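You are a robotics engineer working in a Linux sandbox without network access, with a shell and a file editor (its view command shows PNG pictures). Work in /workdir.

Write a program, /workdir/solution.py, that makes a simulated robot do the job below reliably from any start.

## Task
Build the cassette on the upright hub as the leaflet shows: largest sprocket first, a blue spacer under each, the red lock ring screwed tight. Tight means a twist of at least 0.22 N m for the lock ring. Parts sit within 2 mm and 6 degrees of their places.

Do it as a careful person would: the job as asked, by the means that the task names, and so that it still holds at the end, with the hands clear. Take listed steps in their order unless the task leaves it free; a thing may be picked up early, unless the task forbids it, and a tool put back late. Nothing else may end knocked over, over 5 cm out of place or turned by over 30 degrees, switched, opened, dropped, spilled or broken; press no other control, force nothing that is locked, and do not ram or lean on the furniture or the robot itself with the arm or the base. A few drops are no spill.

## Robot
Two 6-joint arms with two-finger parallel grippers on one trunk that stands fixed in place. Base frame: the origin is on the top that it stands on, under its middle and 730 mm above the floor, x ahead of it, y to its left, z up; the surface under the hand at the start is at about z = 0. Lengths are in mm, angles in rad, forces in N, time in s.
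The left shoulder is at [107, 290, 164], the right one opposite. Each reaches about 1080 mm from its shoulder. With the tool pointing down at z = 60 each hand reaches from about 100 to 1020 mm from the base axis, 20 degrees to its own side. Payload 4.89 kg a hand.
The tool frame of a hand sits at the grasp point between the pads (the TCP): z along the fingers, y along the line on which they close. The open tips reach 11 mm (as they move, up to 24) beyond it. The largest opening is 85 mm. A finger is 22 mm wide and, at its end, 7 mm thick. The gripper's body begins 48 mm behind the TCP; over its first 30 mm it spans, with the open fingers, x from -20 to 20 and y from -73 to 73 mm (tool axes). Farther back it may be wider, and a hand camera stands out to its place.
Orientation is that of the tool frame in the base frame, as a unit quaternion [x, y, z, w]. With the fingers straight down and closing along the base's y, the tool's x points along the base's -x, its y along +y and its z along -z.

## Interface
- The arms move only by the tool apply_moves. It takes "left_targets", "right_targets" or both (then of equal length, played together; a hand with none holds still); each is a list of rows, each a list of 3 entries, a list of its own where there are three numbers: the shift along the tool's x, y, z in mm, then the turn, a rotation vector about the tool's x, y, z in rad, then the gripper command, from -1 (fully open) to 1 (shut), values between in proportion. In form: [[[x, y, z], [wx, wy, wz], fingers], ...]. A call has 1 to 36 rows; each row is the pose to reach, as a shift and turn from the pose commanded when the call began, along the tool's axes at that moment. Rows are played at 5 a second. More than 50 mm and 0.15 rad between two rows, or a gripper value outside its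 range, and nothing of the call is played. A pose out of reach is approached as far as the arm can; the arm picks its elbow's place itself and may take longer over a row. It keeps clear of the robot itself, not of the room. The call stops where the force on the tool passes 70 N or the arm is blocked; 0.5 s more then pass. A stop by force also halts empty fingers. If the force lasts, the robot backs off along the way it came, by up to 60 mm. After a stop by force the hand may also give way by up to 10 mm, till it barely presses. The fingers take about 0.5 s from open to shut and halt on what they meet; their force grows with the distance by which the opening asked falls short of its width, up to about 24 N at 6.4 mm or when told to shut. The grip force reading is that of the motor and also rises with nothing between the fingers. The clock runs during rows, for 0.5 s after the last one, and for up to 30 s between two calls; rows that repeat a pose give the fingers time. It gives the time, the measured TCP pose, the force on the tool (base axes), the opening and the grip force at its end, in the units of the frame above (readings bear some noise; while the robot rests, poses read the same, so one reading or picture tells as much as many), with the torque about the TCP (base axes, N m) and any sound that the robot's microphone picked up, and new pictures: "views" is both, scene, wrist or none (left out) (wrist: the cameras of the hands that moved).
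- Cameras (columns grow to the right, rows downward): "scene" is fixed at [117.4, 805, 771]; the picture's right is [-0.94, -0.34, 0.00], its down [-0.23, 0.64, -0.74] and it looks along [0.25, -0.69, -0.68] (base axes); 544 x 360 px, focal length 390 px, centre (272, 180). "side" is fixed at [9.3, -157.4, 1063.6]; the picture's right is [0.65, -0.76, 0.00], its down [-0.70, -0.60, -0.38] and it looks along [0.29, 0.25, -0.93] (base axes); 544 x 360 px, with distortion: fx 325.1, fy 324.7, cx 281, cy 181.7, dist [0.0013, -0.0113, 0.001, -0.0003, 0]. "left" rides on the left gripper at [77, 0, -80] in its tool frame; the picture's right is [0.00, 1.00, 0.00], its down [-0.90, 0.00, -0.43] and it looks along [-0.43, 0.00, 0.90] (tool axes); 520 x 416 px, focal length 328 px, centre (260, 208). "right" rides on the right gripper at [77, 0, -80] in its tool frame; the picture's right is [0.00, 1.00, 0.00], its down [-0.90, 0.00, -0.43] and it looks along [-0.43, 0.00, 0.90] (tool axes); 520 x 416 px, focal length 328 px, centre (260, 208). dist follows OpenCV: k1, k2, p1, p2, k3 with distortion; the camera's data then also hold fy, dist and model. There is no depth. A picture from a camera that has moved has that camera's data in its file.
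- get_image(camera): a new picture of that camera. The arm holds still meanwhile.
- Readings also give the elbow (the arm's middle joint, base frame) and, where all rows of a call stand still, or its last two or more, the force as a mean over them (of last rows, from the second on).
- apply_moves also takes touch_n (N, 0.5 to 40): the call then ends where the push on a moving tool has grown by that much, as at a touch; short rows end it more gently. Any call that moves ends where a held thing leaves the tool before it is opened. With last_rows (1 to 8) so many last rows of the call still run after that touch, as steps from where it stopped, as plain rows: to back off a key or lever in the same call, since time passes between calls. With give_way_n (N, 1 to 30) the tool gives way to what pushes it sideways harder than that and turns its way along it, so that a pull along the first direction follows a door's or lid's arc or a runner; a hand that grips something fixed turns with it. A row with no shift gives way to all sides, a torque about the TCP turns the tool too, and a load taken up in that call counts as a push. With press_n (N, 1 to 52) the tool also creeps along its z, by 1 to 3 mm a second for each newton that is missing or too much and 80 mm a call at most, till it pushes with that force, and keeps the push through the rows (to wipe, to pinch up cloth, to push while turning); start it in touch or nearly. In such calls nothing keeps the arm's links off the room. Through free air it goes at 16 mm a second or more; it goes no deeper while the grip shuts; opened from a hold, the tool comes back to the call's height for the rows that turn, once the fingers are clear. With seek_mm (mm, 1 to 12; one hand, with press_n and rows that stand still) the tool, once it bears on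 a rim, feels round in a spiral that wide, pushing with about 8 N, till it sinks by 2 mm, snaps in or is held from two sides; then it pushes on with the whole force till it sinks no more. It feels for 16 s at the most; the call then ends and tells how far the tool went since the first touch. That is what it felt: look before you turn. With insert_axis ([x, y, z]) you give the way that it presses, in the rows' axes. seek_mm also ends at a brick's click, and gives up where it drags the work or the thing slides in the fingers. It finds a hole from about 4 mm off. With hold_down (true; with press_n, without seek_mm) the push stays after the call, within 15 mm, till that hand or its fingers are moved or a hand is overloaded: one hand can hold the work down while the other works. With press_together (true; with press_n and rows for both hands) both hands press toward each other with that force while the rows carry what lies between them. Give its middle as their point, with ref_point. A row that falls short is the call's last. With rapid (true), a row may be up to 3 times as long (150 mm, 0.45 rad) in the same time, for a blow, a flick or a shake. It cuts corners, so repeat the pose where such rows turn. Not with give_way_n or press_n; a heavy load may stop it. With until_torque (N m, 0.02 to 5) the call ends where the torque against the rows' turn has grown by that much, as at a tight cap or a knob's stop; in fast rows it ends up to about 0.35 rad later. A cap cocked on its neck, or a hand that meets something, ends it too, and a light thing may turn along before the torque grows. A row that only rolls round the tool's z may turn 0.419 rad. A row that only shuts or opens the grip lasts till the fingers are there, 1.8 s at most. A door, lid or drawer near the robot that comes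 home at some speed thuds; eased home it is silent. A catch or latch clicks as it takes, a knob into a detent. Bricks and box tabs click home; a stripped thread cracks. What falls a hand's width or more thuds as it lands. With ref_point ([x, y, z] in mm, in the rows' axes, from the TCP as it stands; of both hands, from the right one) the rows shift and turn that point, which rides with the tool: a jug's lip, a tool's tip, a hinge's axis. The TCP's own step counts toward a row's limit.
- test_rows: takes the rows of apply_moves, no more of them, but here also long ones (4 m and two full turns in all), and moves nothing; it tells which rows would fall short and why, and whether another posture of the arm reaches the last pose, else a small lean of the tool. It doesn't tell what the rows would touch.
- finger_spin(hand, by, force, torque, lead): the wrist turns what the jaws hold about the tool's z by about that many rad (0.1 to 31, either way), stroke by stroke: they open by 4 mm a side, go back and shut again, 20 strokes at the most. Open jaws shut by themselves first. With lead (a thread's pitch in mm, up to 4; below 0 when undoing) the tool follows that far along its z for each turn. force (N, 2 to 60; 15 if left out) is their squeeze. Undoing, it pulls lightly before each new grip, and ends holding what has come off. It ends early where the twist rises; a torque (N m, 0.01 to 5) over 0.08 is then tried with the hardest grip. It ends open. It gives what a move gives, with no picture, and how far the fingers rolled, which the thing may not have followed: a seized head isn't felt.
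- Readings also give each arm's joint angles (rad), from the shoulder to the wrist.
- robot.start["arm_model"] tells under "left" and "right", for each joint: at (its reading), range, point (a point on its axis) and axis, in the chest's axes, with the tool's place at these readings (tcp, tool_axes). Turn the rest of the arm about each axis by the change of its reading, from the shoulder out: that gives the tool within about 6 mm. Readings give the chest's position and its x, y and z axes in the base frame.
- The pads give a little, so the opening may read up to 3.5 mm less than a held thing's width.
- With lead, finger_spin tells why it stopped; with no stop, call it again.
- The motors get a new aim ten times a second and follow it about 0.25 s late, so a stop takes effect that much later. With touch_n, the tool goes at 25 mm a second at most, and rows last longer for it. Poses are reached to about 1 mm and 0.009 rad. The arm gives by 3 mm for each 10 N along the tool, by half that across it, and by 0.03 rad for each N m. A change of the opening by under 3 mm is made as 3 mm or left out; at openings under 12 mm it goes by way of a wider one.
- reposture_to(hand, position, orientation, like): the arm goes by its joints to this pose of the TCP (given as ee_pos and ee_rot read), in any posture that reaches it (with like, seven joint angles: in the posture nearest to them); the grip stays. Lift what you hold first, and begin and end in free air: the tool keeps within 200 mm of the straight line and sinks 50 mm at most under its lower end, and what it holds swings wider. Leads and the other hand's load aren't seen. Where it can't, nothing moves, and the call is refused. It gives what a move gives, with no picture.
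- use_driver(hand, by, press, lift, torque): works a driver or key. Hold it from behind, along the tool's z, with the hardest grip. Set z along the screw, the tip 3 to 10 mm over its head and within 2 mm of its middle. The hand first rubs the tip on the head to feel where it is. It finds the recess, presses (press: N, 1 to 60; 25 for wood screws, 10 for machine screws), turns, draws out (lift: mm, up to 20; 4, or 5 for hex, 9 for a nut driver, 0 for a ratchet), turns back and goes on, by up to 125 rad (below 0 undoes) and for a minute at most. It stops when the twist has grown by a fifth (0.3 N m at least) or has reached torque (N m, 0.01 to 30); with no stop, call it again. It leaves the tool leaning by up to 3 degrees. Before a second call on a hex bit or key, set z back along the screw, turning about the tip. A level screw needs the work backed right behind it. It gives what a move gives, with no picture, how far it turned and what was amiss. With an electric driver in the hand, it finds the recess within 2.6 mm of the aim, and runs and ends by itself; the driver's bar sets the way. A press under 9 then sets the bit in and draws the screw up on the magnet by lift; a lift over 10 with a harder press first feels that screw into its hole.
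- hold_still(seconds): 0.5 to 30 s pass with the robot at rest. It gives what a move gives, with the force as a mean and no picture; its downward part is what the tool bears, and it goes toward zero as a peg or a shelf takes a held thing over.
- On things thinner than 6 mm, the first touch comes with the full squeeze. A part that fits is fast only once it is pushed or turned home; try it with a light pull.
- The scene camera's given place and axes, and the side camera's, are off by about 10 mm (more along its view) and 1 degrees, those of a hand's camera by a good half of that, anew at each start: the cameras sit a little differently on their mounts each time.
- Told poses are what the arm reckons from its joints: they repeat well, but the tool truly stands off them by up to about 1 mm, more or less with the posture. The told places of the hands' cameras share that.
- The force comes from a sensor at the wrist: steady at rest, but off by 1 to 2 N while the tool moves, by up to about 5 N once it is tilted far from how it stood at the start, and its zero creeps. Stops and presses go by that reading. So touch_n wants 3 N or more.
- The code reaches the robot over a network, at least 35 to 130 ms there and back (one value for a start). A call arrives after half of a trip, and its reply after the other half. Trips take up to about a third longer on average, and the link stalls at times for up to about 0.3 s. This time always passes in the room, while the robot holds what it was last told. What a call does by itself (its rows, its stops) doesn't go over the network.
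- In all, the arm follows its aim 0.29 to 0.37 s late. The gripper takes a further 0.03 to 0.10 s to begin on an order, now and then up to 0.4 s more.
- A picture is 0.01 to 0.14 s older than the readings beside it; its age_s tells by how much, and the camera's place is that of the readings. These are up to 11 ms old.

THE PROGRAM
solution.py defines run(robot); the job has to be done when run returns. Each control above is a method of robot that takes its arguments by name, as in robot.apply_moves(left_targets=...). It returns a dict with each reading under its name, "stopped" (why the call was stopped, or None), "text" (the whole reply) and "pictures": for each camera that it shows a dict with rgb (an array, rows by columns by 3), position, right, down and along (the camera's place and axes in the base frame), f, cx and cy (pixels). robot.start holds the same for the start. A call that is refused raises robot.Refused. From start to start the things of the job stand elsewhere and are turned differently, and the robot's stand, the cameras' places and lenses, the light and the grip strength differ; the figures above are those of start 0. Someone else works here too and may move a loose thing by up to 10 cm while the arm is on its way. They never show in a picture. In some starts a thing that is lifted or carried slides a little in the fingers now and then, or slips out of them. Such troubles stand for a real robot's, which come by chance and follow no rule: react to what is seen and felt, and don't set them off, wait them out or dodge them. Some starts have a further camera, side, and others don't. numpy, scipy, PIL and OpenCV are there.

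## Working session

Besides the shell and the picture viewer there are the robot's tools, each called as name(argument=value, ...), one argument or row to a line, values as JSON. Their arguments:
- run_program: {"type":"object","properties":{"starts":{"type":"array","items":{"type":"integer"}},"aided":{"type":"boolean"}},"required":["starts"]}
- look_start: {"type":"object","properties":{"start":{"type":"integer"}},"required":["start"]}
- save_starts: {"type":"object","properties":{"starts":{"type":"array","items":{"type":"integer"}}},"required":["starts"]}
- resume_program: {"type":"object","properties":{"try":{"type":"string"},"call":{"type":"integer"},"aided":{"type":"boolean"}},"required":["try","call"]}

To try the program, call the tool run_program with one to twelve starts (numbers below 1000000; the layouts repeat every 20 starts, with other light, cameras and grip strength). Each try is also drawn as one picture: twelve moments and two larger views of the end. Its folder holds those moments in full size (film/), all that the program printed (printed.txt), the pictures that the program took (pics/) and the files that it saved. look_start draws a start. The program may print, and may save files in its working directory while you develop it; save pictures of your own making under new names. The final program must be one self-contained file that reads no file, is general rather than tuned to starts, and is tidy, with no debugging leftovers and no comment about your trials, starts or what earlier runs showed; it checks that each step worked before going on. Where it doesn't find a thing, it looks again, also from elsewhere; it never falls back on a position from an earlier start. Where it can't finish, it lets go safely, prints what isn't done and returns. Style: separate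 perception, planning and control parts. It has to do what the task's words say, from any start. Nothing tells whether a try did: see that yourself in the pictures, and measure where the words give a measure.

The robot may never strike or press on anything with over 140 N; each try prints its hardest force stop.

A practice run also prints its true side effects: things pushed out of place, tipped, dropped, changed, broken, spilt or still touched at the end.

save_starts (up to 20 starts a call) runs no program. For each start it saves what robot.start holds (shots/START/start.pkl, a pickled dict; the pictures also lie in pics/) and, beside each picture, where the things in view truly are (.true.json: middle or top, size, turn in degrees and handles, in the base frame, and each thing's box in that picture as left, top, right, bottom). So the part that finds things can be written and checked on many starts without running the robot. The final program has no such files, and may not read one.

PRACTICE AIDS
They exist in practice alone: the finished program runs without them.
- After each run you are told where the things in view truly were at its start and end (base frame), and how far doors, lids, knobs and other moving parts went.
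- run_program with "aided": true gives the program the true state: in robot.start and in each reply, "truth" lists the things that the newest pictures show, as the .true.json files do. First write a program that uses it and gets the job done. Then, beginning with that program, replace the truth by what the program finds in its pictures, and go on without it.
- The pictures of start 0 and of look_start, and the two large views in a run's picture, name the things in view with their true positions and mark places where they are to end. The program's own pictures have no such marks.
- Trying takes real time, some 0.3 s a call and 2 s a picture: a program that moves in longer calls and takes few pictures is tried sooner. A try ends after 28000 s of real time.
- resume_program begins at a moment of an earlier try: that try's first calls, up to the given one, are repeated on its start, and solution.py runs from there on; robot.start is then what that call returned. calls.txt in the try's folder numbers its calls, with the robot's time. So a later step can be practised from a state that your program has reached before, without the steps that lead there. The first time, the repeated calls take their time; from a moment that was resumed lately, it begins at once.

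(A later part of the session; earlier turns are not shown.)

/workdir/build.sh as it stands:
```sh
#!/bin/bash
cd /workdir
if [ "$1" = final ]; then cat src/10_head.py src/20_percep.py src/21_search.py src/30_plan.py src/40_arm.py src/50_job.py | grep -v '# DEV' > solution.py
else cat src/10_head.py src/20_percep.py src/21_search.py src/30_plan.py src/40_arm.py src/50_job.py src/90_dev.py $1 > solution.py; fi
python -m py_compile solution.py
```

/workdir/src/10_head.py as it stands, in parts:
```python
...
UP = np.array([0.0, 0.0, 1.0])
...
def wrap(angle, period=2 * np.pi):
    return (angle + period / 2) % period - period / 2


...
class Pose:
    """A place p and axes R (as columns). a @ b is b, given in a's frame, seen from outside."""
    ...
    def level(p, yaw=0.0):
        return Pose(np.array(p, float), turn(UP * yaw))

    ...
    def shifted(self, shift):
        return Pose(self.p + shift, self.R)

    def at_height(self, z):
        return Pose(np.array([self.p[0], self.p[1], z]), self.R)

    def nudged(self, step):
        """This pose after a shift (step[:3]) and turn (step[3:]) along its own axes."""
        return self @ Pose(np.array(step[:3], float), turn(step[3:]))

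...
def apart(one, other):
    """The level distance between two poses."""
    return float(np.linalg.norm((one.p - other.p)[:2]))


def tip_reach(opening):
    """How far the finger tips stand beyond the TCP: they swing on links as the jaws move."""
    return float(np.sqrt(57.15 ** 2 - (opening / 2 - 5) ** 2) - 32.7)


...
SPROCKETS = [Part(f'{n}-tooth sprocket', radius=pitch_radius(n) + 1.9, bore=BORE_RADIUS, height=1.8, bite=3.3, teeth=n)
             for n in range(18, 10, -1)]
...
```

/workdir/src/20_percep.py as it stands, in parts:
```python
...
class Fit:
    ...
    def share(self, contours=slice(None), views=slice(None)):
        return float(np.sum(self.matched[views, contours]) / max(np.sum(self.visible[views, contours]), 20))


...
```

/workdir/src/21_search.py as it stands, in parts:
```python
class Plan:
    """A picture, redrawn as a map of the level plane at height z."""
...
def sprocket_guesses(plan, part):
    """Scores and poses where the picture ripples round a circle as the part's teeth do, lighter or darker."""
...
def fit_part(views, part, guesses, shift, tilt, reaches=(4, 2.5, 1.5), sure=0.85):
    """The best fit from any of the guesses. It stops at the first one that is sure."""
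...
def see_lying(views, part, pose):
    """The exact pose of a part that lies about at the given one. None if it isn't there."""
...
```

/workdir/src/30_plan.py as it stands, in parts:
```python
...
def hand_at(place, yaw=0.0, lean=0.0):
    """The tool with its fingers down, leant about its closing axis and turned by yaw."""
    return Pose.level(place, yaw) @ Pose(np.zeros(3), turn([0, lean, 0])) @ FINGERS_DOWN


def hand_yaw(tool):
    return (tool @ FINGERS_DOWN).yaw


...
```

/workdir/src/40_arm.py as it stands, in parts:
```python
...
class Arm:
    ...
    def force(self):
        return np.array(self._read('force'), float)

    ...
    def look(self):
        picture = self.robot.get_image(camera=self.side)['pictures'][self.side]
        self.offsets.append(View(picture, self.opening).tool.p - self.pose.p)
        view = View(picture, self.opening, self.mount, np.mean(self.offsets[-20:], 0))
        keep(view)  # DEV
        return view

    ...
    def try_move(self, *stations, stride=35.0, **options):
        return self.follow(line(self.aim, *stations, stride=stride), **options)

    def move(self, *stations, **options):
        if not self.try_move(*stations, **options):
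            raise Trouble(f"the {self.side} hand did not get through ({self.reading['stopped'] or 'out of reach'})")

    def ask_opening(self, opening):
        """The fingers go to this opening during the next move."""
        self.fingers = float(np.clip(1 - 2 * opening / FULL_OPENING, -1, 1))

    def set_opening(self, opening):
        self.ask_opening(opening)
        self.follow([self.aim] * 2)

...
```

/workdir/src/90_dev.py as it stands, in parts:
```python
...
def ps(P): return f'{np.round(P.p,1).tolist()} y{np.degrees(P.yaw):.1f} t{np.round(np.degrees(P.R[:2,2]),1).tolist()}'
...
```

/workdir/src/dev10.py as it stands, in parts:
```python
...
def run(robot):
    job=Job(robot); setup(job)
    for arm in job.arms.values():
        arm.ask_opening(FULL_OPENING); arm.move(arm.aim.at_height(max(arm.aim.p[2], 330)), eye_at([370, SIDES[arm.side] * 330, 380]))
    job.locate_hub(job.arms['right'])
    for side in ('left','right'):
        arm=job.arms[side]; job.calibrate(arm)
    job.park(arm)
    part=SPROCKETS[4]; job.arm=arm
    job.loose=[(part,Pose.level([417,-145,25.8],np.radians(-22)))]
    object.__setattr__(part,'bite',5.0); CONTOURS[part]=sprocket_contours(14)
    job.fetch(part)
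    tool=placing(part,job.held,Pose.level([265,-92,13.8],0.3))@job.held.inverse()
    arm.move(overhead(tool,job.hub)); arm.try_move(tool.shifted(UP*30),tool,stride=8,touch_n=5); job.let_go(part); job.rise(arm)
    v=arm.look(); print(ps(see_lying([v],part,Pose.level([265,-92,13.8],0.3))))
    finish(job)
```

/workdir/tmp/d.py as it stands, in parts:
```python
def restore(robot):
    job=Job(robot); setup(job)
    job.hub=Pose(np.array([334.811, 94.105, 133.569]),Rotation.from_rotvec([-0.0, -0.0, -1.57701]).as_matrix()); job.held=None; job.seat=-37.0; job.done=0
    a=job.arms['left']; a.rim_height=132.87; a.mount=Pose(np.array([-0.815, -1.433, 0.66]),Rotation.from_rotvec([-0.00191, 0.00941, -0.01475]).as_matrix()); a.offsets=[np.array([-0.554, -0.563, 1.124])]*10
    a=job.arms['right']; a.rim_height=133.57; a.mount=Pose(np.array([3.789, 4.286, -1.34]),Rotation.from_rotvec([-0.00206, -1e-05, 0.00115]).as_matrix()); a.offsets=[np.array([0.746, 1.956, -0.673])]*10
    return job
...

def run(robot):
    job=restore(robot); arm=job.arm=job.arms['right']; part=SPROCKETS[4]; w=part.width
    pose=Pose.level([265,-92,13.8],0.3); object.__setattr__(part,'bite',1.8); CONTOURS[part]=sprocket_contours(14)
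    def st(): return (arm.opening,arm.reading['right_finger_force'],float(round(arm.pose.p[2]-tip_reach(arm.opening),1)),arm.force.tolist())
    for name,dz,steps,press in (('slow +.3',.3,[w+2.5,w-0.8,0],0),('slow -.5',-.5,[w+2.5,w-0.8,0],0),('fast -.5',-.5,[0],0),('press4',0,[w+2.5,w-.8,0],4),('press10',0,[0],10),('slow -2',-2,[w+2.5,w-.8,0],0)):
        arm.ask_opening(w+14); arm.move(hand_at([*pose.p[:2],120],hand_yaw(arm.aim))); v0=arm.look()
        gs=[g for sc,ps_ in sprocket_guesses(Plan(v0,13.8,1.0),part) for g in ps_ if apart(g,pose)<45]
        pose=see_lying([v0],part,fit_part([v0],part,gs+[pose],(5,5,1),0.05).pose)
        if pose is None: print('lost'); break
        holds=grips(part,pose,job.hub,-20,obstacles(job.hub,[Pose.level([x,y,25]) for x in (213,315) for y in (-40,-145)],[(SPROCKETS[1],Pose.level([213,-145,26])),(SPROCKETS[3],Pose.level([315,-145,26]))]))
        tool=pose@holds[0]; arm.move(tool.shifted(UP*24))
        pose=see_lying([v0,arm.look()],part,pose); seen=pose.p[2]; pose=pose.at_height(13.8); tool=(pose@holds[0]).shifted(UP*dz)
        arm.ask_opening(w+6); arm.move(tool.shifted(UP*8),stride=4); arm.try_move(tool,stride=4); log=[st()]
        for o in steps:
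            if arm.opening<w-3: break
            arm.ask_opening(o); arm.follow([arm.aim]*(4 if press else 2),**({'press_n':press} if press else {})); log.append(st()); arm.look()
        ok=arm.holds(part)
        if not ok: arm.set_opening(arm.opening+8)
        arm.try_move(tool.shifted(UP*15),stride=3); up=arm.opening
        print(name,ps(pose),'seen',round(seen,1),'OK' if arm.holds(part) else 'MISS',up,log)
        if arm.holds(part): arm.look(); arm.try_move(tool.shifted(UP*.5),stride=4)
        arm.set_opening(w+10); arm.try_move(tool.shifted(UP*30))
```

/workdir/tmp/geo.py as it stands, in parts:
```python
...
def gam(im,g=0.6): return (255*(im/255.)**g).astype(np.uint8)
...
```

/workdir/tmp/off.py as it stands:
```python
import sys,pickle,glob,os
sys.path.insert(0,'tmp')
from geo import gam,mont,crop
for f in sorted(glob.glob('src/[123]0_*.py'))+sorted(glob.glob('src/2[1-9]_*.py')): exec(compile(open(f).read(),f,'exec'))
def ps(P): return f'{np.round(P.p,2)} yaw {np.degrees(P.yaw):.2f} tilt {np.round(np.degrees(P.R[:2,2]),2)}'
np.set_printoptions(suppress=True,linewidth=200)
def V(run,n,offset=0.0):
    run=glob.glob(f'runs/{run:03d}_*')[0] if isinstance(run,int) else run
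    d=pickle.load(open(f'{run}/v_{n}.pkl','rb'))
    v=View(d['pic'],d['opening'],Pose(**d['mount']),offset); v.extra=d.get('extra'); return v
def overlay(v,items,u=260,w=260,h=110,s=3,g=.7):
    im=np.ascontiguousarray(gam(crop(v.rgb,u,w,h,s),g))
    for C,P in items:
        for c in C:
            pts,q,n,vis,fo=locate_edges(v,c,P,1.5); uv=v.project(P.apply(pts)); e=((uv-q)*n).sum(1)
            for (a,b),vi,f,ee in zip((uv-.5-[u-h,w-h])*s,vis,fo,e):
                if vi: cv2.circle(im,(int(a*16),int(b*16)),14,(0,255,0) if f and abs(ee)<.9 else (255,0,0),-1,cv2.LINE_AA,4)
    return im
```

resume_program(
  try="026_start5",
  call=51,
)

```text
start 5: the program ran to its end; ended at 188 s after 88 calls; force stops 2, the hardest at 71 N; side effects: none; picture: runs/029_start5/film.png
truly, at the start (base frame, mm): cassette spacer middle [220.0, 235.0, 26.0], turned -90.0 degrees; eighteen tooth sprocket middle [417.0, -40.0, 25.0], turned -90.0 degrees; cassette spacer middle [220.0, 325.0, 26.0], turned -90.0 degrees; seventeen tooth sprocket middle [213.0, -145.0, 25.0], turned -73.0 degrees; cassette spacer middle [220.0, 415.0, 26.0], turned -90.0 degrees; sixteen tooth sprocket middle [417.0, -250.0, 25.0], turned -56.0 degrees; cassette spacer middle [315.0, 235.0, 26.0], turned -90.0 degrees; fifteen tooth sprocket middle [315.0, -145.0, 25.0], turned -39.0 degrees; cassette spacer middle [315.0, 325.0, 26.0], turned -90.0 degrees; fourteen tooth sprocket middle [417.0, -145.0, 25.0], turned -22.0 degrees; cassette spacer middle [315.0, 415.0, 26.0], turned -90.0 degrees; thirteen tooth sprocket middle [213.0, -40.0, 25.0], turned -5.0 degrees; twelve tooth sprocket middle [315.0, -250.0, 25.0], turned 12.0 degrees; cassette spacer middle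 [410.0, 325.0, 26.0], turned -90.0 degrees; eleven tooth sprocket middle [315.0, -40.0, 25.0], turned 29.0 degrees; lock ring middle [401.0, 499.0, 15.0], turned 137.0 degrees
truly, at the end (base frame, mm): cassette spacer middle [220.0, 235.0, 26.0], turned -90.0 degrees; eighteen tooth sprocket middle [417.0, -40.0, 25.0], turned -90.0 degrees; cassette spacer middle [220.0, 325.0, 26.0], turned -90.0 degrees; seventeen tooth sprocket middle [213.0, -145.0, 25.0], turned -73.0 degrees; cassette spacer middle [220.0, 415.0, 26.0], turned -90.0 degrees; sixteen tooth sprocket middle [417.0, -250.0, 25.0], turned -56.0 degrees; cassette spacer middle [315.0, 235.0, 26.0], turned -90.0 degrees; fifteen tooth sprocket middle [313.0, -141.0, 26.0], turned -49.0 degrees; cassette spacer middle [315.0, 325.0, 26.0], turned -90.0 degrees; fourteen tooth sprocket middle [296.0, -99.0, 13.0], turned 10.0 degrees; cassette spacer middle [315.0, 415.0, 26.0], turned -90.0 degrees; thirteen tooth sprocket middle [221.0, -20.0, 23.0], turned -19.0 degrees; cassette spacer middle [410.0, 235.0, 26.0], turned -90.0 degrees; twelve tooth sprocket middle [315.0, -250.0, 25.0], turned 12.0 degrees; cassette spacer middle [410.0, 325.0, 26.0], turned -90.0 degrees; eleven tooth sprocket middle [315.0, -40.0, 25.0], turned 29.0 degrees
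slow +.3 [265.0, -91.7, 13.8] y17.0 t[0.0, 0.0] seen 13.7 MISS 7.9 [(66.5, 0.0, 13.6, [-0.1, 0.0, 0.1]), (63.6, 0.0, 12.7, [-0.1, 0.0, 0.4]), (60.7, 0.2, 12.3, [0.0, -0.2, 1.2]), (0.0, 20.2, 13.4, [2.0, -0.5, 18.6])]
slow -.5 [256.7, -89.9, 13.8] y17.0 t[0.0, 0.0] seen 13.0 MISS 7.9 [(67.9, 2.8, 15.7, [-1.1, -0.6, 7.0]), (64.8, 1.9, 14.7, [-1.0, -0.2, 6.1]), (60.5, 1.8, 13.5, [-0.9, -0.7, 6.3]), (0.0, 19.5, 13.4, [3.9, -5.6, 20.6])]
fast -.5 [254.6, -84.2, 13.8] y12.0 t[0.0, 0.0] seen 13.4 MISS 7.9 [(66.7, 0.1, 13.2, [0.0, 0.1, 0.0]), (0.0, 19.6, 13.7, [-2.6, 0.3, 20.6])]
press4 [264.3, -87.2, 13.8] y10.9 t[0.0, 0.0] seen 13.2 MISS 7.9 [(67.2, 0.3, 13.3, [-0.5, 0.3, 0.4]), (63.1, 0.3, 13.4, [-0.1, 0.3, 1.1]), (60.5, 1.4, 12.6, [-0.6, -0.4, 3.2]), (0.0, 7.7, 13.7, [-0.3, 1.9, 8.5])]
press10 [287.3, -100.7, 13.8] y8.1 t[0.0, 0.0] seen 13.1 MISS 7.9 [(71.3, 8.7, 20.3, [1.2, -9.5, 15.5]), (0.0, 20.7, 11.7, [-2.1, -2.0, 9.6])]
slow -2 [287.7, -102.4, 13.8] y9.4 t[0.0, 0.0] seen 13.3 MISS 7.9 [(66.7, 0.7, 12.4, [-0.1, -0.4, 1.8]), (64.3, 1.6, 12.4, [-1.5, -1.1, 4.9]), (59.3, 2.8, 13.1, [-1.5, -1.3, 9.0]), (0.0, 20.0, 13.4, [-7.4, -1.5, 25.4])]
```

```bash
cd /workdir; cat > tmp/a1.py <<'E'
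trace=lambda *a:None
exec(open('tmp/off.py').read())
ims=[]
for n in (3,4,5,18):
    v=V('runs/029_start5',n); print(n,v.opening)
    ims.append(cv2.resize(gam(v.rgb[170:350,120:400],.7),None,fx=2.6,fy=2.6,interpolation=cv2.INTER_CUBIC))
cv2.imwrite('tmp/o.png',np.vstack([np.hstack(ims[:2]),np.hstack(ims[2:])])[...,::-1])
E
OMP_NUM_THREADS=1 python tmp/a1.py
```

```text
3 63.6
4 60.7
5 0.0
18 0.0
```

View /workdir/tmp/o.png

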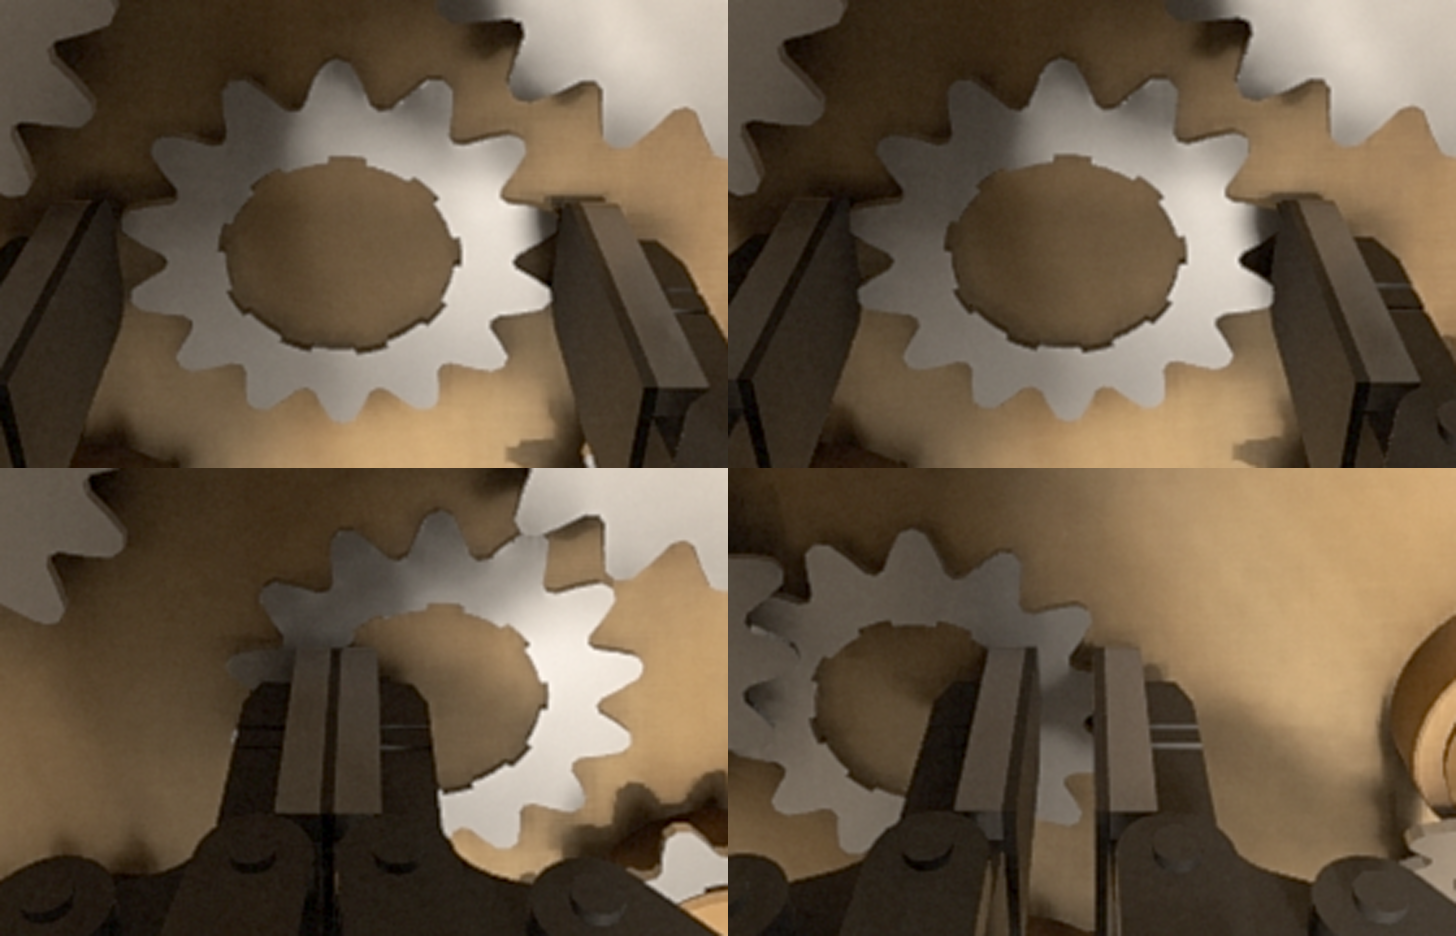

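```bash
cd /workdir && sed -i 's/\[265,-92,13.8\]/[228,95,13.8]/g; s/^def run(robot):/def prep(robot):/; s/^    finish(job)/    finish(job); trace("PREPARED"); return job/' src/dev10.py && cat > src/dev11.py <<'E'
def trials(job):
    arm=job.arm=job.arms['right']; part=SPROCKETS[4]; w=part.width
    pose=Pose.level([228,95,13.8],0.3)
    def st(): return (arm.opening,arm.reading['right_finger_force'],float(round(arm.pose.p[2]-tip_reach(arm.opening),1)),float(arm.force[2]))
    for name,phase,width,dz,sq in TRIALS:
        arm.ask_opening(w+14); arm.move(hand_at([*pose.p[:2],120],hand_yaw(arm.aim))); v0=arm.look()
        gs=[g for sc,ps_ in sprocket_guesses(Plan(v0,13.8,1.0),part) for g in ps_ if apart(g,pose)<45]
        pose=see_lying([v0],part,fit_part([v0],part,gs+[pose],(5,5,1),0.05).pose)
        if pose is None: print('lost'); break
        yaw=wrap(pose.yaw+np.pi/2+phase*2*np.pi/14,2*np.pi/14)
        tool=hand_at([*pose.p[:2],12.2+dz+tip_reach(width-1)],yaw); arm.move(tool.shifted(UP*24))
        pose=see_lying([v0,arm.look()],part,pose).at_height(13.8); tool=hand_at([*pose.p[:2],12.2+dz+tip_reach(width-1)],yaw)
        arm.ask_opening(width+5); arm.move(tool.shifted(UP*8),stride=4); arm.try_move(tool,stride=4); log=[st()]
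        arm.set_opening(width+3.3-sq); log.append(st()); arm.set_opening(width-sq); log.append(st()); arm.look()
        done=arm.try_move(tool.shifted(UP*3.2),tool.shifted(UP*12),stride=2); log.append(st())
        v=arm.look(); up=fit_part([v],part,[pose.shifted(arm.pose.p-tool.p)],(2,2,1),.1).share(); dn=fit_part([v],part,[pose],(2,2,1),.1).share()
        print(name,sq,ps(pose),'LIFTED' if up>dn and done else 'no',done,round(up,2),round(dn,2),log)
        arm.try_move(tool.shifted(UP*1),stride=4)
        arm.set_opening(w+10); arm.try_move(tool.shifted(UP*30))
TRIALS=[('gap',0,60.9,0,1.5),('gap',0,60.9,0,2.5),('gap',0,60.9,0,4),('tooth',.5,62.9,0,1.5),('tooth',.5,62.9,0,2.5),('tooth',.5,62.9,0,4),('tooth',.5,62.9,0,7)]
def run(robot): trials(prep(robot))
E
cat src/dev10.py src/dev11.py > tmp/d.py; ./build.sh tmp/d.py
```

```text
(no output)
```

run_program(
  starts=[5],
  aided=true,
)

```text
start 5: the program ran to its end; ended at 190 s after 149 calls; force stops 0; side effects: none; picture: runs/030_start5/film.png
truly, at the start (base frame, mm): cassette spacer middle [220.0, 235.0, 26.0], turned -90.0 degrees; eighteen tooth sprocket middle [417.0, -40.0, 25.0], turned -90.0 degrees; cassette spacer middle [220.0, 325.0, 26.0], turned -90.0 degrees; seventeen tooth sprocket middle [213.0, -145.0, 25.0], turned -73.0 degrees; cassette spacer middle [220.0, 415.0, 26.0], turned -90.0 degrees; sixteen tooth sprocket middle [417.0, -250.0, 25.0], turned -56.0 degrees; cassette spacer middle [315.0, 235.0, 26.0], turned -90.0 degrees; fifteen tooth sprocket middle [315.0, -145.0, 25.0], turned -39.0 degrees; cassette spacer middle [315.0, 325.0, 26.0], turned -90.0 degrees; fourteen tooth sprocket middle [417.0, -145.0, 25.0], turned -22.0 degrees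; cassette spacer middle [315.0, 415.0, 26.0], turned -90.0 degrees; thirteen tooth sprocket middle [213.0, -40.0, 25.0], turned -5.0 degrees; twelve tooth sprocket middle [315.0, -250.0, 25.0], turned 12.0 degrees; cassette spacer middle [410.0, 325.0, 26.0], turned -90.0 degrees; eleven tooth sprocket middle [315.0, -40.0, 25.0], turned 29.0 degrees; lock ring middle [401.0, 499.0, 15.0], turned 137.0 degrees
truly, at the end (base frame, mm): cassette spacer middle [220.0, 235.0, 26.0], turned -90.0 degrees; eighteen tooth sprocket middle [417.0, -40.0, 25.0], turned -90.0 degrees; cassette spacer middle [220.0, 325.0, 26.0], turned -90.0 degrees; seventeen tooth sprocket middle [213.0, -145.0, 25.0], turned -73.0 degrees; cassette spacer middle [220.0, 415.0, 26.0], turned -90.0 degrees; sixteen tooth sprocket middle [417.0, -250.0, 25.0], turned -56.0 degrees; cassette spacer middle [315.0, 235.0, 26.0], turned -90.0 degrees; fifteen tooth sprocket middle [315.0, -145.0, 25.0], turned -39.0 degrees; cassette spacer middle [315.0, 325.0, 26.0], turned -90.0 degrees; fourteen tooth sprocket middle [227.0, 92.0, 13.0], turned 16.0 degrees; cassette spacer middle [315.0, 415.0, 26.0], turned -90.0 degrees; thirteen tooth sprocket middle [213.0, -40.0, 25.0], turned -5.0 degrees; cassette spacer middle [410.0, 235.0, 26.0], turned -90.0 degrees; twelve tooth sprocket middle [315.0, -250.0, 25.0], turned 12.0 degrees; cassette spacer middle [410.0, 325.0, 26.0], turned -90.0 degrees; eleven tooth sprocket middle [315.0, -40.0, 25.0], turned 29.0 degrees
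[227.9, 95.4, 13.6] y17.1 t[0.0, 0.0]
gap 1.5 [227.5, 95.4, 13.8] y17.1 t[0.0, 0.0] no False 0.4 1.0 [(65.5, 0.0, 13.8, 0.4), (62.4, 0.1, 13.0, 0.3), (60.7, 7.0, 12.8, 0.1), (59.3, 0.0, 15.1, -0.3)]
gap 2.5 [227.2, 95.0, 13.8] y15.3 t[0.0, 0.0] LIFTED True 1.0 0.13 [(65.5, 0.1, 13.4, 0.2), (61.7, 0.0, 12.5, 0.5), (60.7, 17.0, 12.7, 3.0), (60.7, 16.8, 23.9, -0.7)]
gap 4 [227.4, 94.9, 13.8] y15.5 t[0.0, 0.0] LIFTED True 1.0 0.17 [(66.5, 0.0, 14.0, 0.3), (60.7, 1.4, 12.6, 0.6), (60.7, 16.3, 12.9, 2.6), (60.7, 16.5, 23.8, -0.9)]
tooth 1.5 [228.0, 94.9, 13.8] y15.4 t[0.0, 0.0] no True 0.2 1.0 [(68.4, 0.1, 14.4, 0.2), (64.3, 0.1, 13.1, 0.1), (61.7, 0.5, 12.8, 1.3), (61.2, 0.1, 23.5, -0.5)]
tooth 2.5 [227.6, 94.8, 13.8] y15.6 t[0.0, 0.0] no True 0.17 1.0 [(67.7, 0.1, 13.7, 0.1), (63.6, 0.2, 12.7, 1.0), (60.7, 1.1, 12.8, 2.1), (60.5, 0.0, 23.6, -0.3)]
tooth 4 [227.6, 94.7, 13.8] y15.6 t[0.0, 0.0] no False 0.28 0.98 [(67.7, 0.0, 13.9, 0.0), (62.4, 0.2, 12.7, 1.4), (58.1, 5.2, 14.2, 8.2), (59.5, 0.0, 18.5, -0.4)]
tooth 7 [227.6, 93.6, 13.8] y15.8 t[0.0, 0.0] no True 0.19 0.26 [(67.7, 0.0, 14.3, -0.1), (60.5, 7.5, 14.1, 13.7), (55.7, 2.6, 13.7, 6.5), (54.7, 0.0, 21.4, -0.4)]
```

```bash
cd /workdir; grep PREPARED runs/030_start5/trace.txt; sed -n 49,53p runs/030_start5/calls.txt; python tmp/mkstate.py runs/030_start5 14 > src/st30.py; python - <<'E'
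p='src/dev11.py'; s=open(p).read()
s=s.replace("yaw=wrap(pose.yaw+np.pi/2+phase*2*np.pi/14,2*np.pi/14)","yaw=wrap(pose.yaw+np.pi/2+np.radians(phase),np.pi)")
s=s.replace("arm.set_opening(width+3.3-sq); log.append(st()); ","")
s=s.replace("print(name,sq,ps(pose),","print(phase,sq,dz,np.round(pose.p[:2]),").replace("done,round(up,2),round(dn,2),log)","log[1:])")
s=s.replace("log.append(st()); arm.look()","log.append(st())")
s=s[:s.index('TRIALS=')]+'''TRIALS=[('',a,60.9,0,3) for a in range(50,111,4)]
def run(robot):
    job=restore(robot); trials(job)
'''
open(p,'w').write(s)
E
cat src/st30.py src/dev11.py > tmp/d.py; ./build.sh tmp/d.py
```

```text
[88 #0 v14] PREPARED
49 85.1 s apply_moves
50 87.6 s apply_moves
51 87.7 s get_image
52 89.0 s apply_moves
53 89.1 s get_image
```

resume_program(
  try="030_start5",
  call=51,
)

```text
start 5: the program ran to its end; ended at 298 s after 192 calls; force stops 0; side effects: none; picture: runs/031_start5/film.png
truly, at the start (base frame, mm): cassette spacer middle [220.0, 235.0, 26.0], turned -90.0 degrees; eighteen tooth sprocket middle [417.0, -40.0, 25.0], turned -90.0 degrees; cassette spacer middle [220.0, 325.0, 26.0], turned -90.0 degrees; seventeen tooth sprocket middle [213.0, -145.0, 25.0], turned -73.0 degrees; cassette spacer middle [220.0, 415.0, 26.0], turned -90.0 degrees; sixteen tooth sprocket middle [417.0, -250.0, 25.0], turned -56.0 degrees; cassette spacer middle [315.0, 235.0, 26.0], turned -90.0 degrees; fifteen tooth sprocket middle [315.0, -145.0, 25.0], turned -39.0 degrees; cassette spacer middle [315.0, 325.0, 26.0], turned -90.0 degrees; fourteen tooth sprocket middle [417.0, -145.0, 25.0], turned -22.0 degrees; cassette spacer middle [315.0, 415.0, 26.0], turned -90.0 degrees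; thirteen tooth sprocket middle [213.0, -40.0, 25.0], turned -5.0 degrees; twelve tooth sprocket middle [315.0, -250.0, 25.0], turned 12.0 degrees; cassette spacer middle [410.0, 325.0, 26.0], turned -90.0 degrees; eleven tooth sprocket middle [315.0, -40.0, 25.0], turned 29.0 degrees; lock ring middle [401.0, 499.0, 15.0], turned 137.0 degrees
truly, at the end (base frame, mm): cassette spacer middle [220.0, 235.0, 26.0], turned -90.0 degrees; eighteen tooth sprocket middle [417.0, -40.0, 25.0], turned -90.0 degrees; cassette spacer middle [220.0, 325.0, 26.0], turned -90.0 degrees; seventeen tooth sprocket middle [213.0, -145.0, 25.0], turned -73.0 degrees; cassette spacer middle [220.0, 415.0, 26.0], turned -90.0 degrees; sixteen tooth sprocket middle [417.0, -250.0, 25.0], turned -56.0 degrees; cassette spacer middle [315.0, 235.0, 26.0], turned -90.0 degrees; fifteen tooth sprocket middle [315.0, -145.0, 25.0], turned -39.0 degrees; cassette spacer middle [315.0, 325.0, 26.0], turned -90.0 degrees; fourteen tooth sprocket middle [227.0, 105.0, 13.0], turned 19.0 degrees; cassette spacer middle [315.0, 415.0, 26.0], turned -90.0 degrees; thirteen tooth sprocket middle [213.0, -40.0, 25.0], turned -5.0 degrees; cassette spacer middle [410.0, 235.0, 26.0], turned -90.0 degrees; twelve tooth sprocket middle [315.0, -250.0, 25.0], turned 12.0 degrees; cassette spacer middle [410.0, 325.0, 26.0], turned -90.0 degrees; eleven tooth sprocket middle [315.0, -40.0, 25.0], turned 29.0 degrees
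50 3 0 [228.  96.] LIFTED [(60.7, 17.3, 12.9, 2.9), (60.7, 16.8, 24.2, -0.5)]
54 3 0 [228.  95.] no [(58.3, 1.4, 13.6, 5.3), (57.6, 0.1, 23.2, -0.5)]
58 3 0 [228.  97.] LIFTED [(60.7, 16.7, 12.8, 2.8), (60.7, 17.3, 23.9, -1.0)]
62 3 0 [228.  97.] no [(58.1, 0.1, 14.4, -0.5), (58.1, 0.0, 24.2, 0.1)]
66 3 0 [227.  94.] no [(58.3, 0.5, 14.1, 4.2), (58.3, 0.0, 24.5, -0.4)]
70 3 0 [227.  94.] no [(58.8, 1.7, 14.0, 3.3), (58.3, 0.0, 23.9, -0.5)]
74 3 0 [227.  94.] no [(58.1, 1.8, 14.3, 4.2), (57.6, 0.0, 23.8, -0.4)]
78 3 0 [227.  94.] no [(59.5, 15.3, 13.6, 3.0), (57.6, 0.0, 14.3, 0.1)]
82 3 0 [227.  99.] no [(58.3, 1.2, 14.1, 5.3), (58.1, 0.1, 24.1, -0.9)]
86 3 0 [227. 102.] no [(58.8, 1.0, 14.1, 4.6), (58.3, 0.0, 23.7, -0.4)]
90 3 0 [228. 100.] LIFTED [(60.7, 17.4, 12.8, 0.4), (60.7, 17.2, 24.0, -0.9)]
94 3 0 [228. 100.] no [(58.3, 0.1, 14.2, 5.4), (58.3, 0.0, 23.4, -0.8)]
98 3 0 [227. 102.] no [(55.7, 5.2, 14.1, 6.7), (58.1, 0.0, 18.0, -0.2)]
102 3 0 [227. 104.] no [(58.1, 0.1, 14.3, 5.0), (57.6, 0.0, 23.8, -0.5)]
106 3 0 [227. 104.] no [(58.1, 0.6, 14.0, 5.3), (57.6, 0.0, 24.0, -0.5)]
110 3 0 [227. 104.] no [(58.3, 0.8, 13.9, 5.7), (58.1, 0.0, 23.9, -0.5)]
```

```bash
cd /workdir && python - <<'E'
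p='src/dev11.py'; s=open(p).read()
s=s.replace("arm.set_opening(width-sq); log.append(st())","arm.set_opening(width-0.3); log.append(st()); arm.set_opening(width-sq); log.append(st())")
s=s.replace("arm.ask_opening(width+5)","arm.ask_opening(width+3.2)").replace("log[1:])","log[:3])")
s=s.replace("TRIALS=[('',a,60.9,0,3) for a in range(50,111,4)]","TRIALS=[('',a,60.9,(0,-.7,-1.4)[k%3],3.6) for k,a in enumerate(range(50,121,4))]")
open(p,'w').write(s)
E
cat src/st30.py src/dev11.py > tmp/d.py; ./build.sh tmp/d.py
```

```text
(no output)
```

resume_program(
  try="030_start5",
  call=51,
)

```text
start 5: the program ran to its end; ended at 346 s after 234 calls; force stops 0; side effects: none; picture: runs/032_start5/film.png
truly, at the start (base frame, mm): cassette spacer middle [220.0, 235.0, 26.0], turned -90.0 degrees; eighteen tooth sprocket middle [417.0, -40.0, 25.0], turned -90.0 degrees; cassette spacer middle [220.0, 325.0, 26.0], turned -90.0 degrees; seventeen tooth sprocket middle [213.0, -145.0, 25.0], turned -73.0 degrees; cassette spacer middle [220.0, 415.0, 26.0], turned -90.0 degrees; sixteen tooth sprocket middle [417.0, -250.0, 25.0], turned -56.0 degrees; cassette spacer middle [315.0, 235.0, 26.0], turned -90.0 degrees; fifteen tooth sprocket middle [315.0, -145.0, 25.0], turned -39.0 degrees; cassette spacer middle [315.0, 325.0, 26.0], turned -90.0 degrees; fourteen tooth sprocket middle [417.0, -145.0, 25.0], turned -22.0 degrees; cassette spacer middle [315.0, 415.0, 26.0], turned -90.0 degrees; thirteen tooth sprocket middle [213.0, -40.0, 25.0], turned -5.0 degrees; twelve tooth sprocket middle [315.0, -250.0, 25.0], turned 12.0 degrees; cassette spacer middle [410.0, 325.0, 26.0], turned -90.0 degrees; eleven tooth sprocket middle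 [315.0, -40.0, 25.0], turned 29.0 degrees; lock ring middle [401.0, 499.0, 15.0], turned 137.0 degrees
truly, at the end (base frame, mm): cassette spacer middle [220.0, 235.0, 26.0], turned -90.0 degrees; eighteen tooth sprocket middle [417.0, -40.0, 25.0], turned -90.0 degrees; cassette spacer middle [220.0, 325.0, 26.0], turned -90.0 degrees; seventeen tooth sprocket middle [213.0, -145.0, 25.0], turned -73.0 degrees; cassette spacer middle [220.0, 415.0, 26.0], turned -90.0 degrees; sixteen tooth sprocket middle [417.0, -250.0, 25.0], turned -56.0 degrees; cassette spacer middle [315.0, 235.0, 26.0], turned -90.0 degrees; fifteen tooth sprocket middle [315.0, -145.0, 25.0], turned -39.0 degrees; cassette spacer middle [315.0, 325.0, 26.0], turned -90.0 degrees; fourteen tooth sprocket middle [224.0, 98.0, 13.0], turned 18.0 degrees; cassette spacer middle [315.0, 415.0, 26.0], turned -90.0 degrees; thirteen tooth sprocket middle [213.0, -40.0, 25.0], turned -5.0 degrees; cassette spacer middle [410.0, 235.0, 26.0], turned -90.0 degrees; twelve tooth sprocket middle [315.0, -250.0, 25.0], turned 12.0 degrees; cassette spacer middle [410.0, 325.0, 26.0], turned -90.0 degrees; eleven tooth sprocket middle [315.0, -40.0, 25.0], turned 29.0 degrees
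50 3.6 0 [228.  96.] LIFTED [(64.3, 0.0, 13.0, 0.0), (60.7, 1.0, 12.5, 1.3), (60.7, 14.8, 12.9, 4.1)]
54 3.6 -0.7 [227.  95.] no [(64.3, 0.0, 12.6, 1.4), (60.7, 1.5, 12.5, 2.1), (56.9, 5.7, 13.8, 8.6)]
58 3.6 -1.4 [228.  97.] LIFTED [(63.6, 0.1, 12.5, 2.6), (60.7, 6.9, 12.7, 5.0), (60.7, 16.3, 12.8, 6.3)]
62 3.6 0 [228.  97.] no [(64.3, 0.0, 13.0, 0.4), (60.7, 0.6, 12.5, 2.4), (56.9, 6.4, 14.2, 8.2)]
66 3.6 -0.7 [228.  95.] no [(64.1, 0.1, 12.8, 0.8), (61.2, 0.7, 12.6, 2.2), (55.9, 3.1, 14.0, 9.0)]
70 3.6 -1.4 [228.  95.] no [(64.1, 0.5, 12.8, 2.7), (61.2, 1.8, 12.5, 4.9), (57.6, 0.3, 13.9, 2.1)]
74 3.6 0 [228.  87.] no [(64.3, 0.0, 13.3, -0.2), (60.7, 0.6, 12.7, 2.0), (54.0, 3.4, 14.2, 9.1)]
78 3.6 -0.7 [228.  85.] LIFTED [(64.1, 0.0, 12.8, 0.3), (61.2, 0.3, 12.4, 1.6), (60.7, 16.4, 12.7, 3.8)]
82 3.6 -1.4 [228.  85.] no [(64.3, 0.0, 12.5, 1.0), (60.7, 1.8, 12.5, 4.6), (57.1, 6.5, 13.6, 9.4)]
86 3.6 0 [228.  88.] no [(63.6, 0.0, 13.4, 0.1), (60.7, 0.1, 12.8, 0.3), (57.6, 2.2, 13.9, 6.9)]
90 3.6 -0.7 [228.  87.] LIFTED [(64.1, 0.1, 12.7, 1.6), (60.7, 1.7, 12.6, 2.4), (60.7, 16.4, 12.9, 3.1)]
94 3.6 -1.4 [228.  87.] no [(64.3, 0.2, 12.7, 1.3), (59.5, 3.9, 12.8, 5.8), (59.3, 5.0, 13.5, 5.9)]
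98 3.6 0 [228.  91.] no [(64.1, 0.0, 13.2, 0.2), (60.5, 0.4, 13.0, 2.1), (55.9, 4.6, 14.0, 7.3)]
102 3.6 -0.7 [228.  93.] no [(64.1, 0.2, 13.0, 0.7), (61.2, 0.4, 12.8, 2.0), (57.1, 0.1, 14.0, 3.8)]
106 3.6 -1.4 [228.  93.] no [(64.3, 0.6, 12.8, 1.6), (60.7, 2.2, 12.7, 5.3), (55.9, 3.3, 14.3, 9.6)]
110 3.6 0 [228.  93.] no [(64.1, 0.1, 13.6, 0.0), (60.5, 0.6, 13.3, 2.2), (54.5, 2.4, 14.2, 8.0)]
114 3.6 -0.7 [228.  93.] no [(63.6, 0.0, 13.1, 0.1), (60.7, 0.3, 12.7, 1.3), (57.1, 1.3, 14.0, 6.1)]
118 3.6 -1.4 [228.  93.] no [(64.1, 0.1, 12.7, 0.7), (61.2, 0.2, 12.5, 2.1), (57.1, 0.1, 13.8, 2.0)]
```

```bash
cd /workdir; python - <<'E'
p='src/dev11.py'; s=open(p).read()
old=s[s.index("    def st():"):s.index("    for name,phase")]
s=s.replace(old,'''    def st(): return '(%.1f f%.0f z%.1f F%.1f roll%.2f T%.2f)'%(arm.opening,arm.reading['right_finger_force'],arm.pose.p[2]-tip_reach(arm.opening),arm.force[2],61*arm.pose.R[2,1],np.array(arm.reading['right_wrist_torque'])@arm.pose.R[:,0])
''')
s=s.replace("log[:3])","*log[:3])")
s=s.replace("TRIALS=[('',a,60.9,(0,-.7,-1.4)[k%3],3.6) for k,a in enumerate(range(50,121,4))]","TRIALS=[('',a,60.9,dz,3.6) for dz in (-1.4,-3.5,-6) for a in (70,58,102,90,77,64)]")
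s=s.replace("done=arm.try_move(tool.shifted(UP*3.2),tool.shifted(UP*12),stride=2)","tool=tool.shifted(-UP*dz); done=arm.try_move(tool.shifted(UP*3.2),tool.shifted(UP*12),stride=2)")
open(p,'w').write(s)
E
cat src/st30.py src/dev11.py > tmp/d.py; ./build.sh tmp/d.py
```

```text
(no output)
```

resume_program(
  try="030_start5",
  call=51,
)

```text
start 5: the program ran to its end; ended at 363 s after 234 calls; force stops 0; side effects: none; picture: runs/033_start5/film.png
truly, at the start (base frame, mm): cassette spacer middle [220.0, 235.0, 26.0], turned -90.0 degrees; eighteen tooth sprocket middle [417.0, -40.0, 25.0], turned -90.0 degrees; cassette spacer middle [220.0, 325.0, 26.0], turned -90.0 degrees; seventeen tooth sprocket middle [213.0, -145.0, 25.0], turned -73.0 degrees; cassette spacer middle [220.0, 415.0, 26.0], turned -90.0 degrees; sixteen tooth sprocket middle [417.0, -250.0, 25.0], turned -56.0 degrees; cassette spacer middle [315.0, 235.0, 26.0], turned -90.0 degrees; fifteen tooth sprocket middle [315.0, -145.0, 25.0], turned -39.0 degrees; cassette spacer middle [315.0, 325.0, 26.0], turned -90.0 degrees; fourteen tooth sprocket middle [417.0, -145.0, 25.0], turned -22.0 degrees; cassette spacer middle [315.0, 415.0, 26.0], turned -90.0 degrees; thirteen tooth sprocket middle [213.0, -40.0, 25.0], turned -5.0 degrees; twelve tooth sprocket middle [315.0, -250.0, 25.0], turned 12.0 degrees; cassette spacer middle [410.0, 325.0, 26.0], turned -90.0 degrees; eleven tooth sprocket middle [315.0, -40.0, 25.0], turned 29.0 degrees; lock ring middle [401.0, 499.0, 15.0], turned 137.0 degrees
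truly, at the end (base frame, mm): cassette spacer middle [220.0, 235.0, 26.0], turned -90.0 degrees; eighteen tooth sprocket middle [417.0, -40.0, 25.0], turned -90.0 degrees; cassette spacer middle [220.0, 325.0, 26.0], turned -90.0 degrees; seventeen tooth sprocket middle [213.0, -145.0, 25.0], turned -73.0 degrees; cassette spacer middle [220.0, 415.0, 26.0], turned -90.0 degrees; sixteen tooth sprocket middle [417.0, -250.0, 25.0], turned -56.0 degrees; cassette spacer middle [315.0, 235.0, 26.0], turned -90.0 degrees; fifteen tooth sprocket middle [315.0, -145.0, 25.0], turned -39.0 degrees; cassette spacer middle [315.0, 325.0, 26.0], turned -90.0 degrees; fourteen tooth sprocket middle [228.0, 78.0, 13.0], turned 16.0 degrees; cassette spacer middle [315.0, 415.0, 26.0], turned -90.0 degrees; thirteen tooth sprocket middle [213.0, -40.0, 25.0], turned -5.0 degrees; cassette spacer middle [410.0, 235.0, 26.0], turned -90.0 degrees; twelve tooth sprocket middle [315.0, -250.0, 25.0], turned 12.0 degrees; cassette spacer middle [410.0, 325.0, 26.0], turned -90.0 degrees; eleven tooth sprocket middle [315.0, -40.0, 25.0], turned 29.0 degrees
2.5 F2.8 roll-0.13 T-0.03) (59.5 f4 z13.4 F8.1 roll-0.37 T0.26) (55.9 f7 z14.1 F11.1 roll-0.24 T0.33)
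58 3.6 -1.4 [228.  92.] LIFTED (64.3 f0 z12.7 F1.5 roll0.05 T0.07) (60.7 f1 z12.8 F5.0 roll-0.09 T0.09) (60.7 f17 z13.1 F5.6 roll-0.09 T0.02)
102 3.6 -1.4 [228.  92.] no (64.3 f1 z12.6 F1.8 roll-0.03 T0.09) (60.7 f2 z12.7 F3.4 roll-0.15 T0.08) (55.9 f3 z14.3 F9.3 roll-0.18 T0.09)
90 3.6 -1.4 [228.  92.] LIFTED (64.1 f1 z12.7 F3.5 roll0.00 T0.16) (60.7 f6 z12.7 F5.1 roll-0.14 T0.02) (60.7 f16 z12.9 F6.0 roll-0.14 T0.00)
77 3.6 -1.4 [228.  93.] LIFTED (64.3 f0 z12.4 F2.5 roll-0.12 T-0.09) (60.7 f6 z12.6 F5.5 roll-0.12 T0.05) (60.7 f18 z12.8 F5.4 roll-0.13 T0.07)
64 3.6 -1.4 [228.  92.] no (64.8 f0 z12.7 F3.0 roll0.12 T0.09) (59.5 f4 z13.3 F8.0 roll-0.36 T0.25) (55.9 f8 z13.9 F10.4 roll0.01 T0.29)
70 3.6 -3.5 [228.  90.] no (60.7 f5 z12.5 F10.9 roll0.00 T0.10) (60.5 f4 z12.6 F9.8 roll-0.12 T0.11) (57.6 f1 z13.5 F4.3 roll-1.22 T0.12)
58 3.6 -3.5 [228.  88.] LIFTED (64.8 f1 z12.6 F5.0 roll-0.23 T0.02) (60.7 f1 z12.6 F1.0 roll-0.10 T-0.02) (60.7 f16 z12.9 F-0.2 roll-0.10 T-0.01)
102 3.6 -3.5 [228.  87.] no (64.8 f1 z12.7 F7.1 roll-0.12 T0.14) (60.5 f5 z12.7 F11.0 roll-0.12 T0.07) (56.4 f6 z14.2 F15.8 roll-0.06 T0.16)
90 3.6 -3.5 [228.  88.] LIFTED (64.3 f1 z12.6 F7.5 roll-0.12 T0.16) (60.7 f6 z12.5 F10.3 roll-0.14 T0.05) (60.7 f17 z12.7 F8.9 roll-0.14 T0.06)
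77 3.6 -3.5 [228.  87.] LIFTED (64.8 f2 z12.6 F6.7 roll-0.12 T0.12) (60.7 f4 z12.6 F8.1 roll-0.13 T0.08) (60.7 f15 z12.8 F8.9 roll-0.13 T0.05)
64 3.6 -3.5 [228.  87.] no (64.8 f1 z12.5 F5.5 roll0.00 T0.14) (59.5 f5 z12.9 F10.2 roll-0.48 T0.29) (57.6 f1 z13.6 F6.0 roll-0.73 T0.19)
70 3.6 -6 [227.  85.] no (67.7 f4 z12.6 F13.2 roll-0.36 T0.28) (60.5 f8 z12.5 F16.9 roll-0.12 T0.20) (57.6 f1 z13.6 F3.7 roll-0.37 T0.17)
58 3.6 -6 [227.  83.] LIFTED (66.7 f5 z12.5 F14.1 roll-0.10 T0.15) (60.7 f9 z12.6 F1.6 roll0.02 T0.02) (60.7 f17 z12.8 F0.2 roll0.02 T-0.02)
102 3.6 -6 [227.  82.] no (63.1 f7 z12.4 F15.0 roll-0.15 T0.11) (59.5 f7 z12.6 F18.2 roll-0.15 T0.11) (58.3 f1 z13.4 F6.0 roll-0.89 T0.23)
90 3.6 -6 [228.  80.] LIFTED (62.4 f9 z12.7 F18.3 roll-0.14 T0.34) (60.7 f11 z12.7 F1.4 roll-0.15 T0.01) (60.7 f17 z12.8 F0.4 roll-0.15 T-0.01)
77 3.6 -6 [228.  80.] LIFTED (63.6 f6 z12.5 F13.1 roll-0.12 T0.21) (60.7 f14 z12.6 F16.2 roll-0.00 T0.13) (60.7 f16 z12.7 F18.2 roll-0.13 T0.08)
64 3.6 -6 [228.  79.] no (64.8 f3 z12.6 F12.0 roll-0.24 T0.18) (58.8 f4 z13.8 F4.5 roll-0.36 T0.13) (57.1 f0 z14.2 F2.0 roll-0.36 T0.03)
```

```bash
cd /workdir; python - <<'E'
p='src/dev11.py'; s=open(p).read()
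s=s.replace("; tool=hand_at([*pose.p[:2],12.2+dz+tip_reach(width-1)],yaw)\n","; ox,lean=name; tool=hand_at([*pose.p[:2],12.2+dz+11*abs(lean)],yaw,lean).nudged([ox,0,-tip_reach(width-1),0,0,0])\n")
s=s.replace("print(phase,sq,dz,np.round(pose.p[:2]),","print(name,phase,np.round(pose.p[:2]),round(np.degrees(pose.yaw)),").replace("*log[:3])","*log[1:3])")
s=s.replace("TRIALS=[('',a,60.9,dz,3.6) for dz in (-1.4,-3.5,-6) for a in (70,58,102,90,77,64)]","TRIALS=[(v,a,60.9,-1.4,3.6) for v in ((5,0),(-5,0),(8,0),(-8,0),(0,.03),(0,-.03)) for a in (70,102,64)]")
open(p,'w').write(s)
E
grep -n "ox,lean" src/dev11.py | wc -l; cat src/st30.py src/dev11.py > tmp/d.py; ./build.sh tmp/d.py
```

```text
1
```

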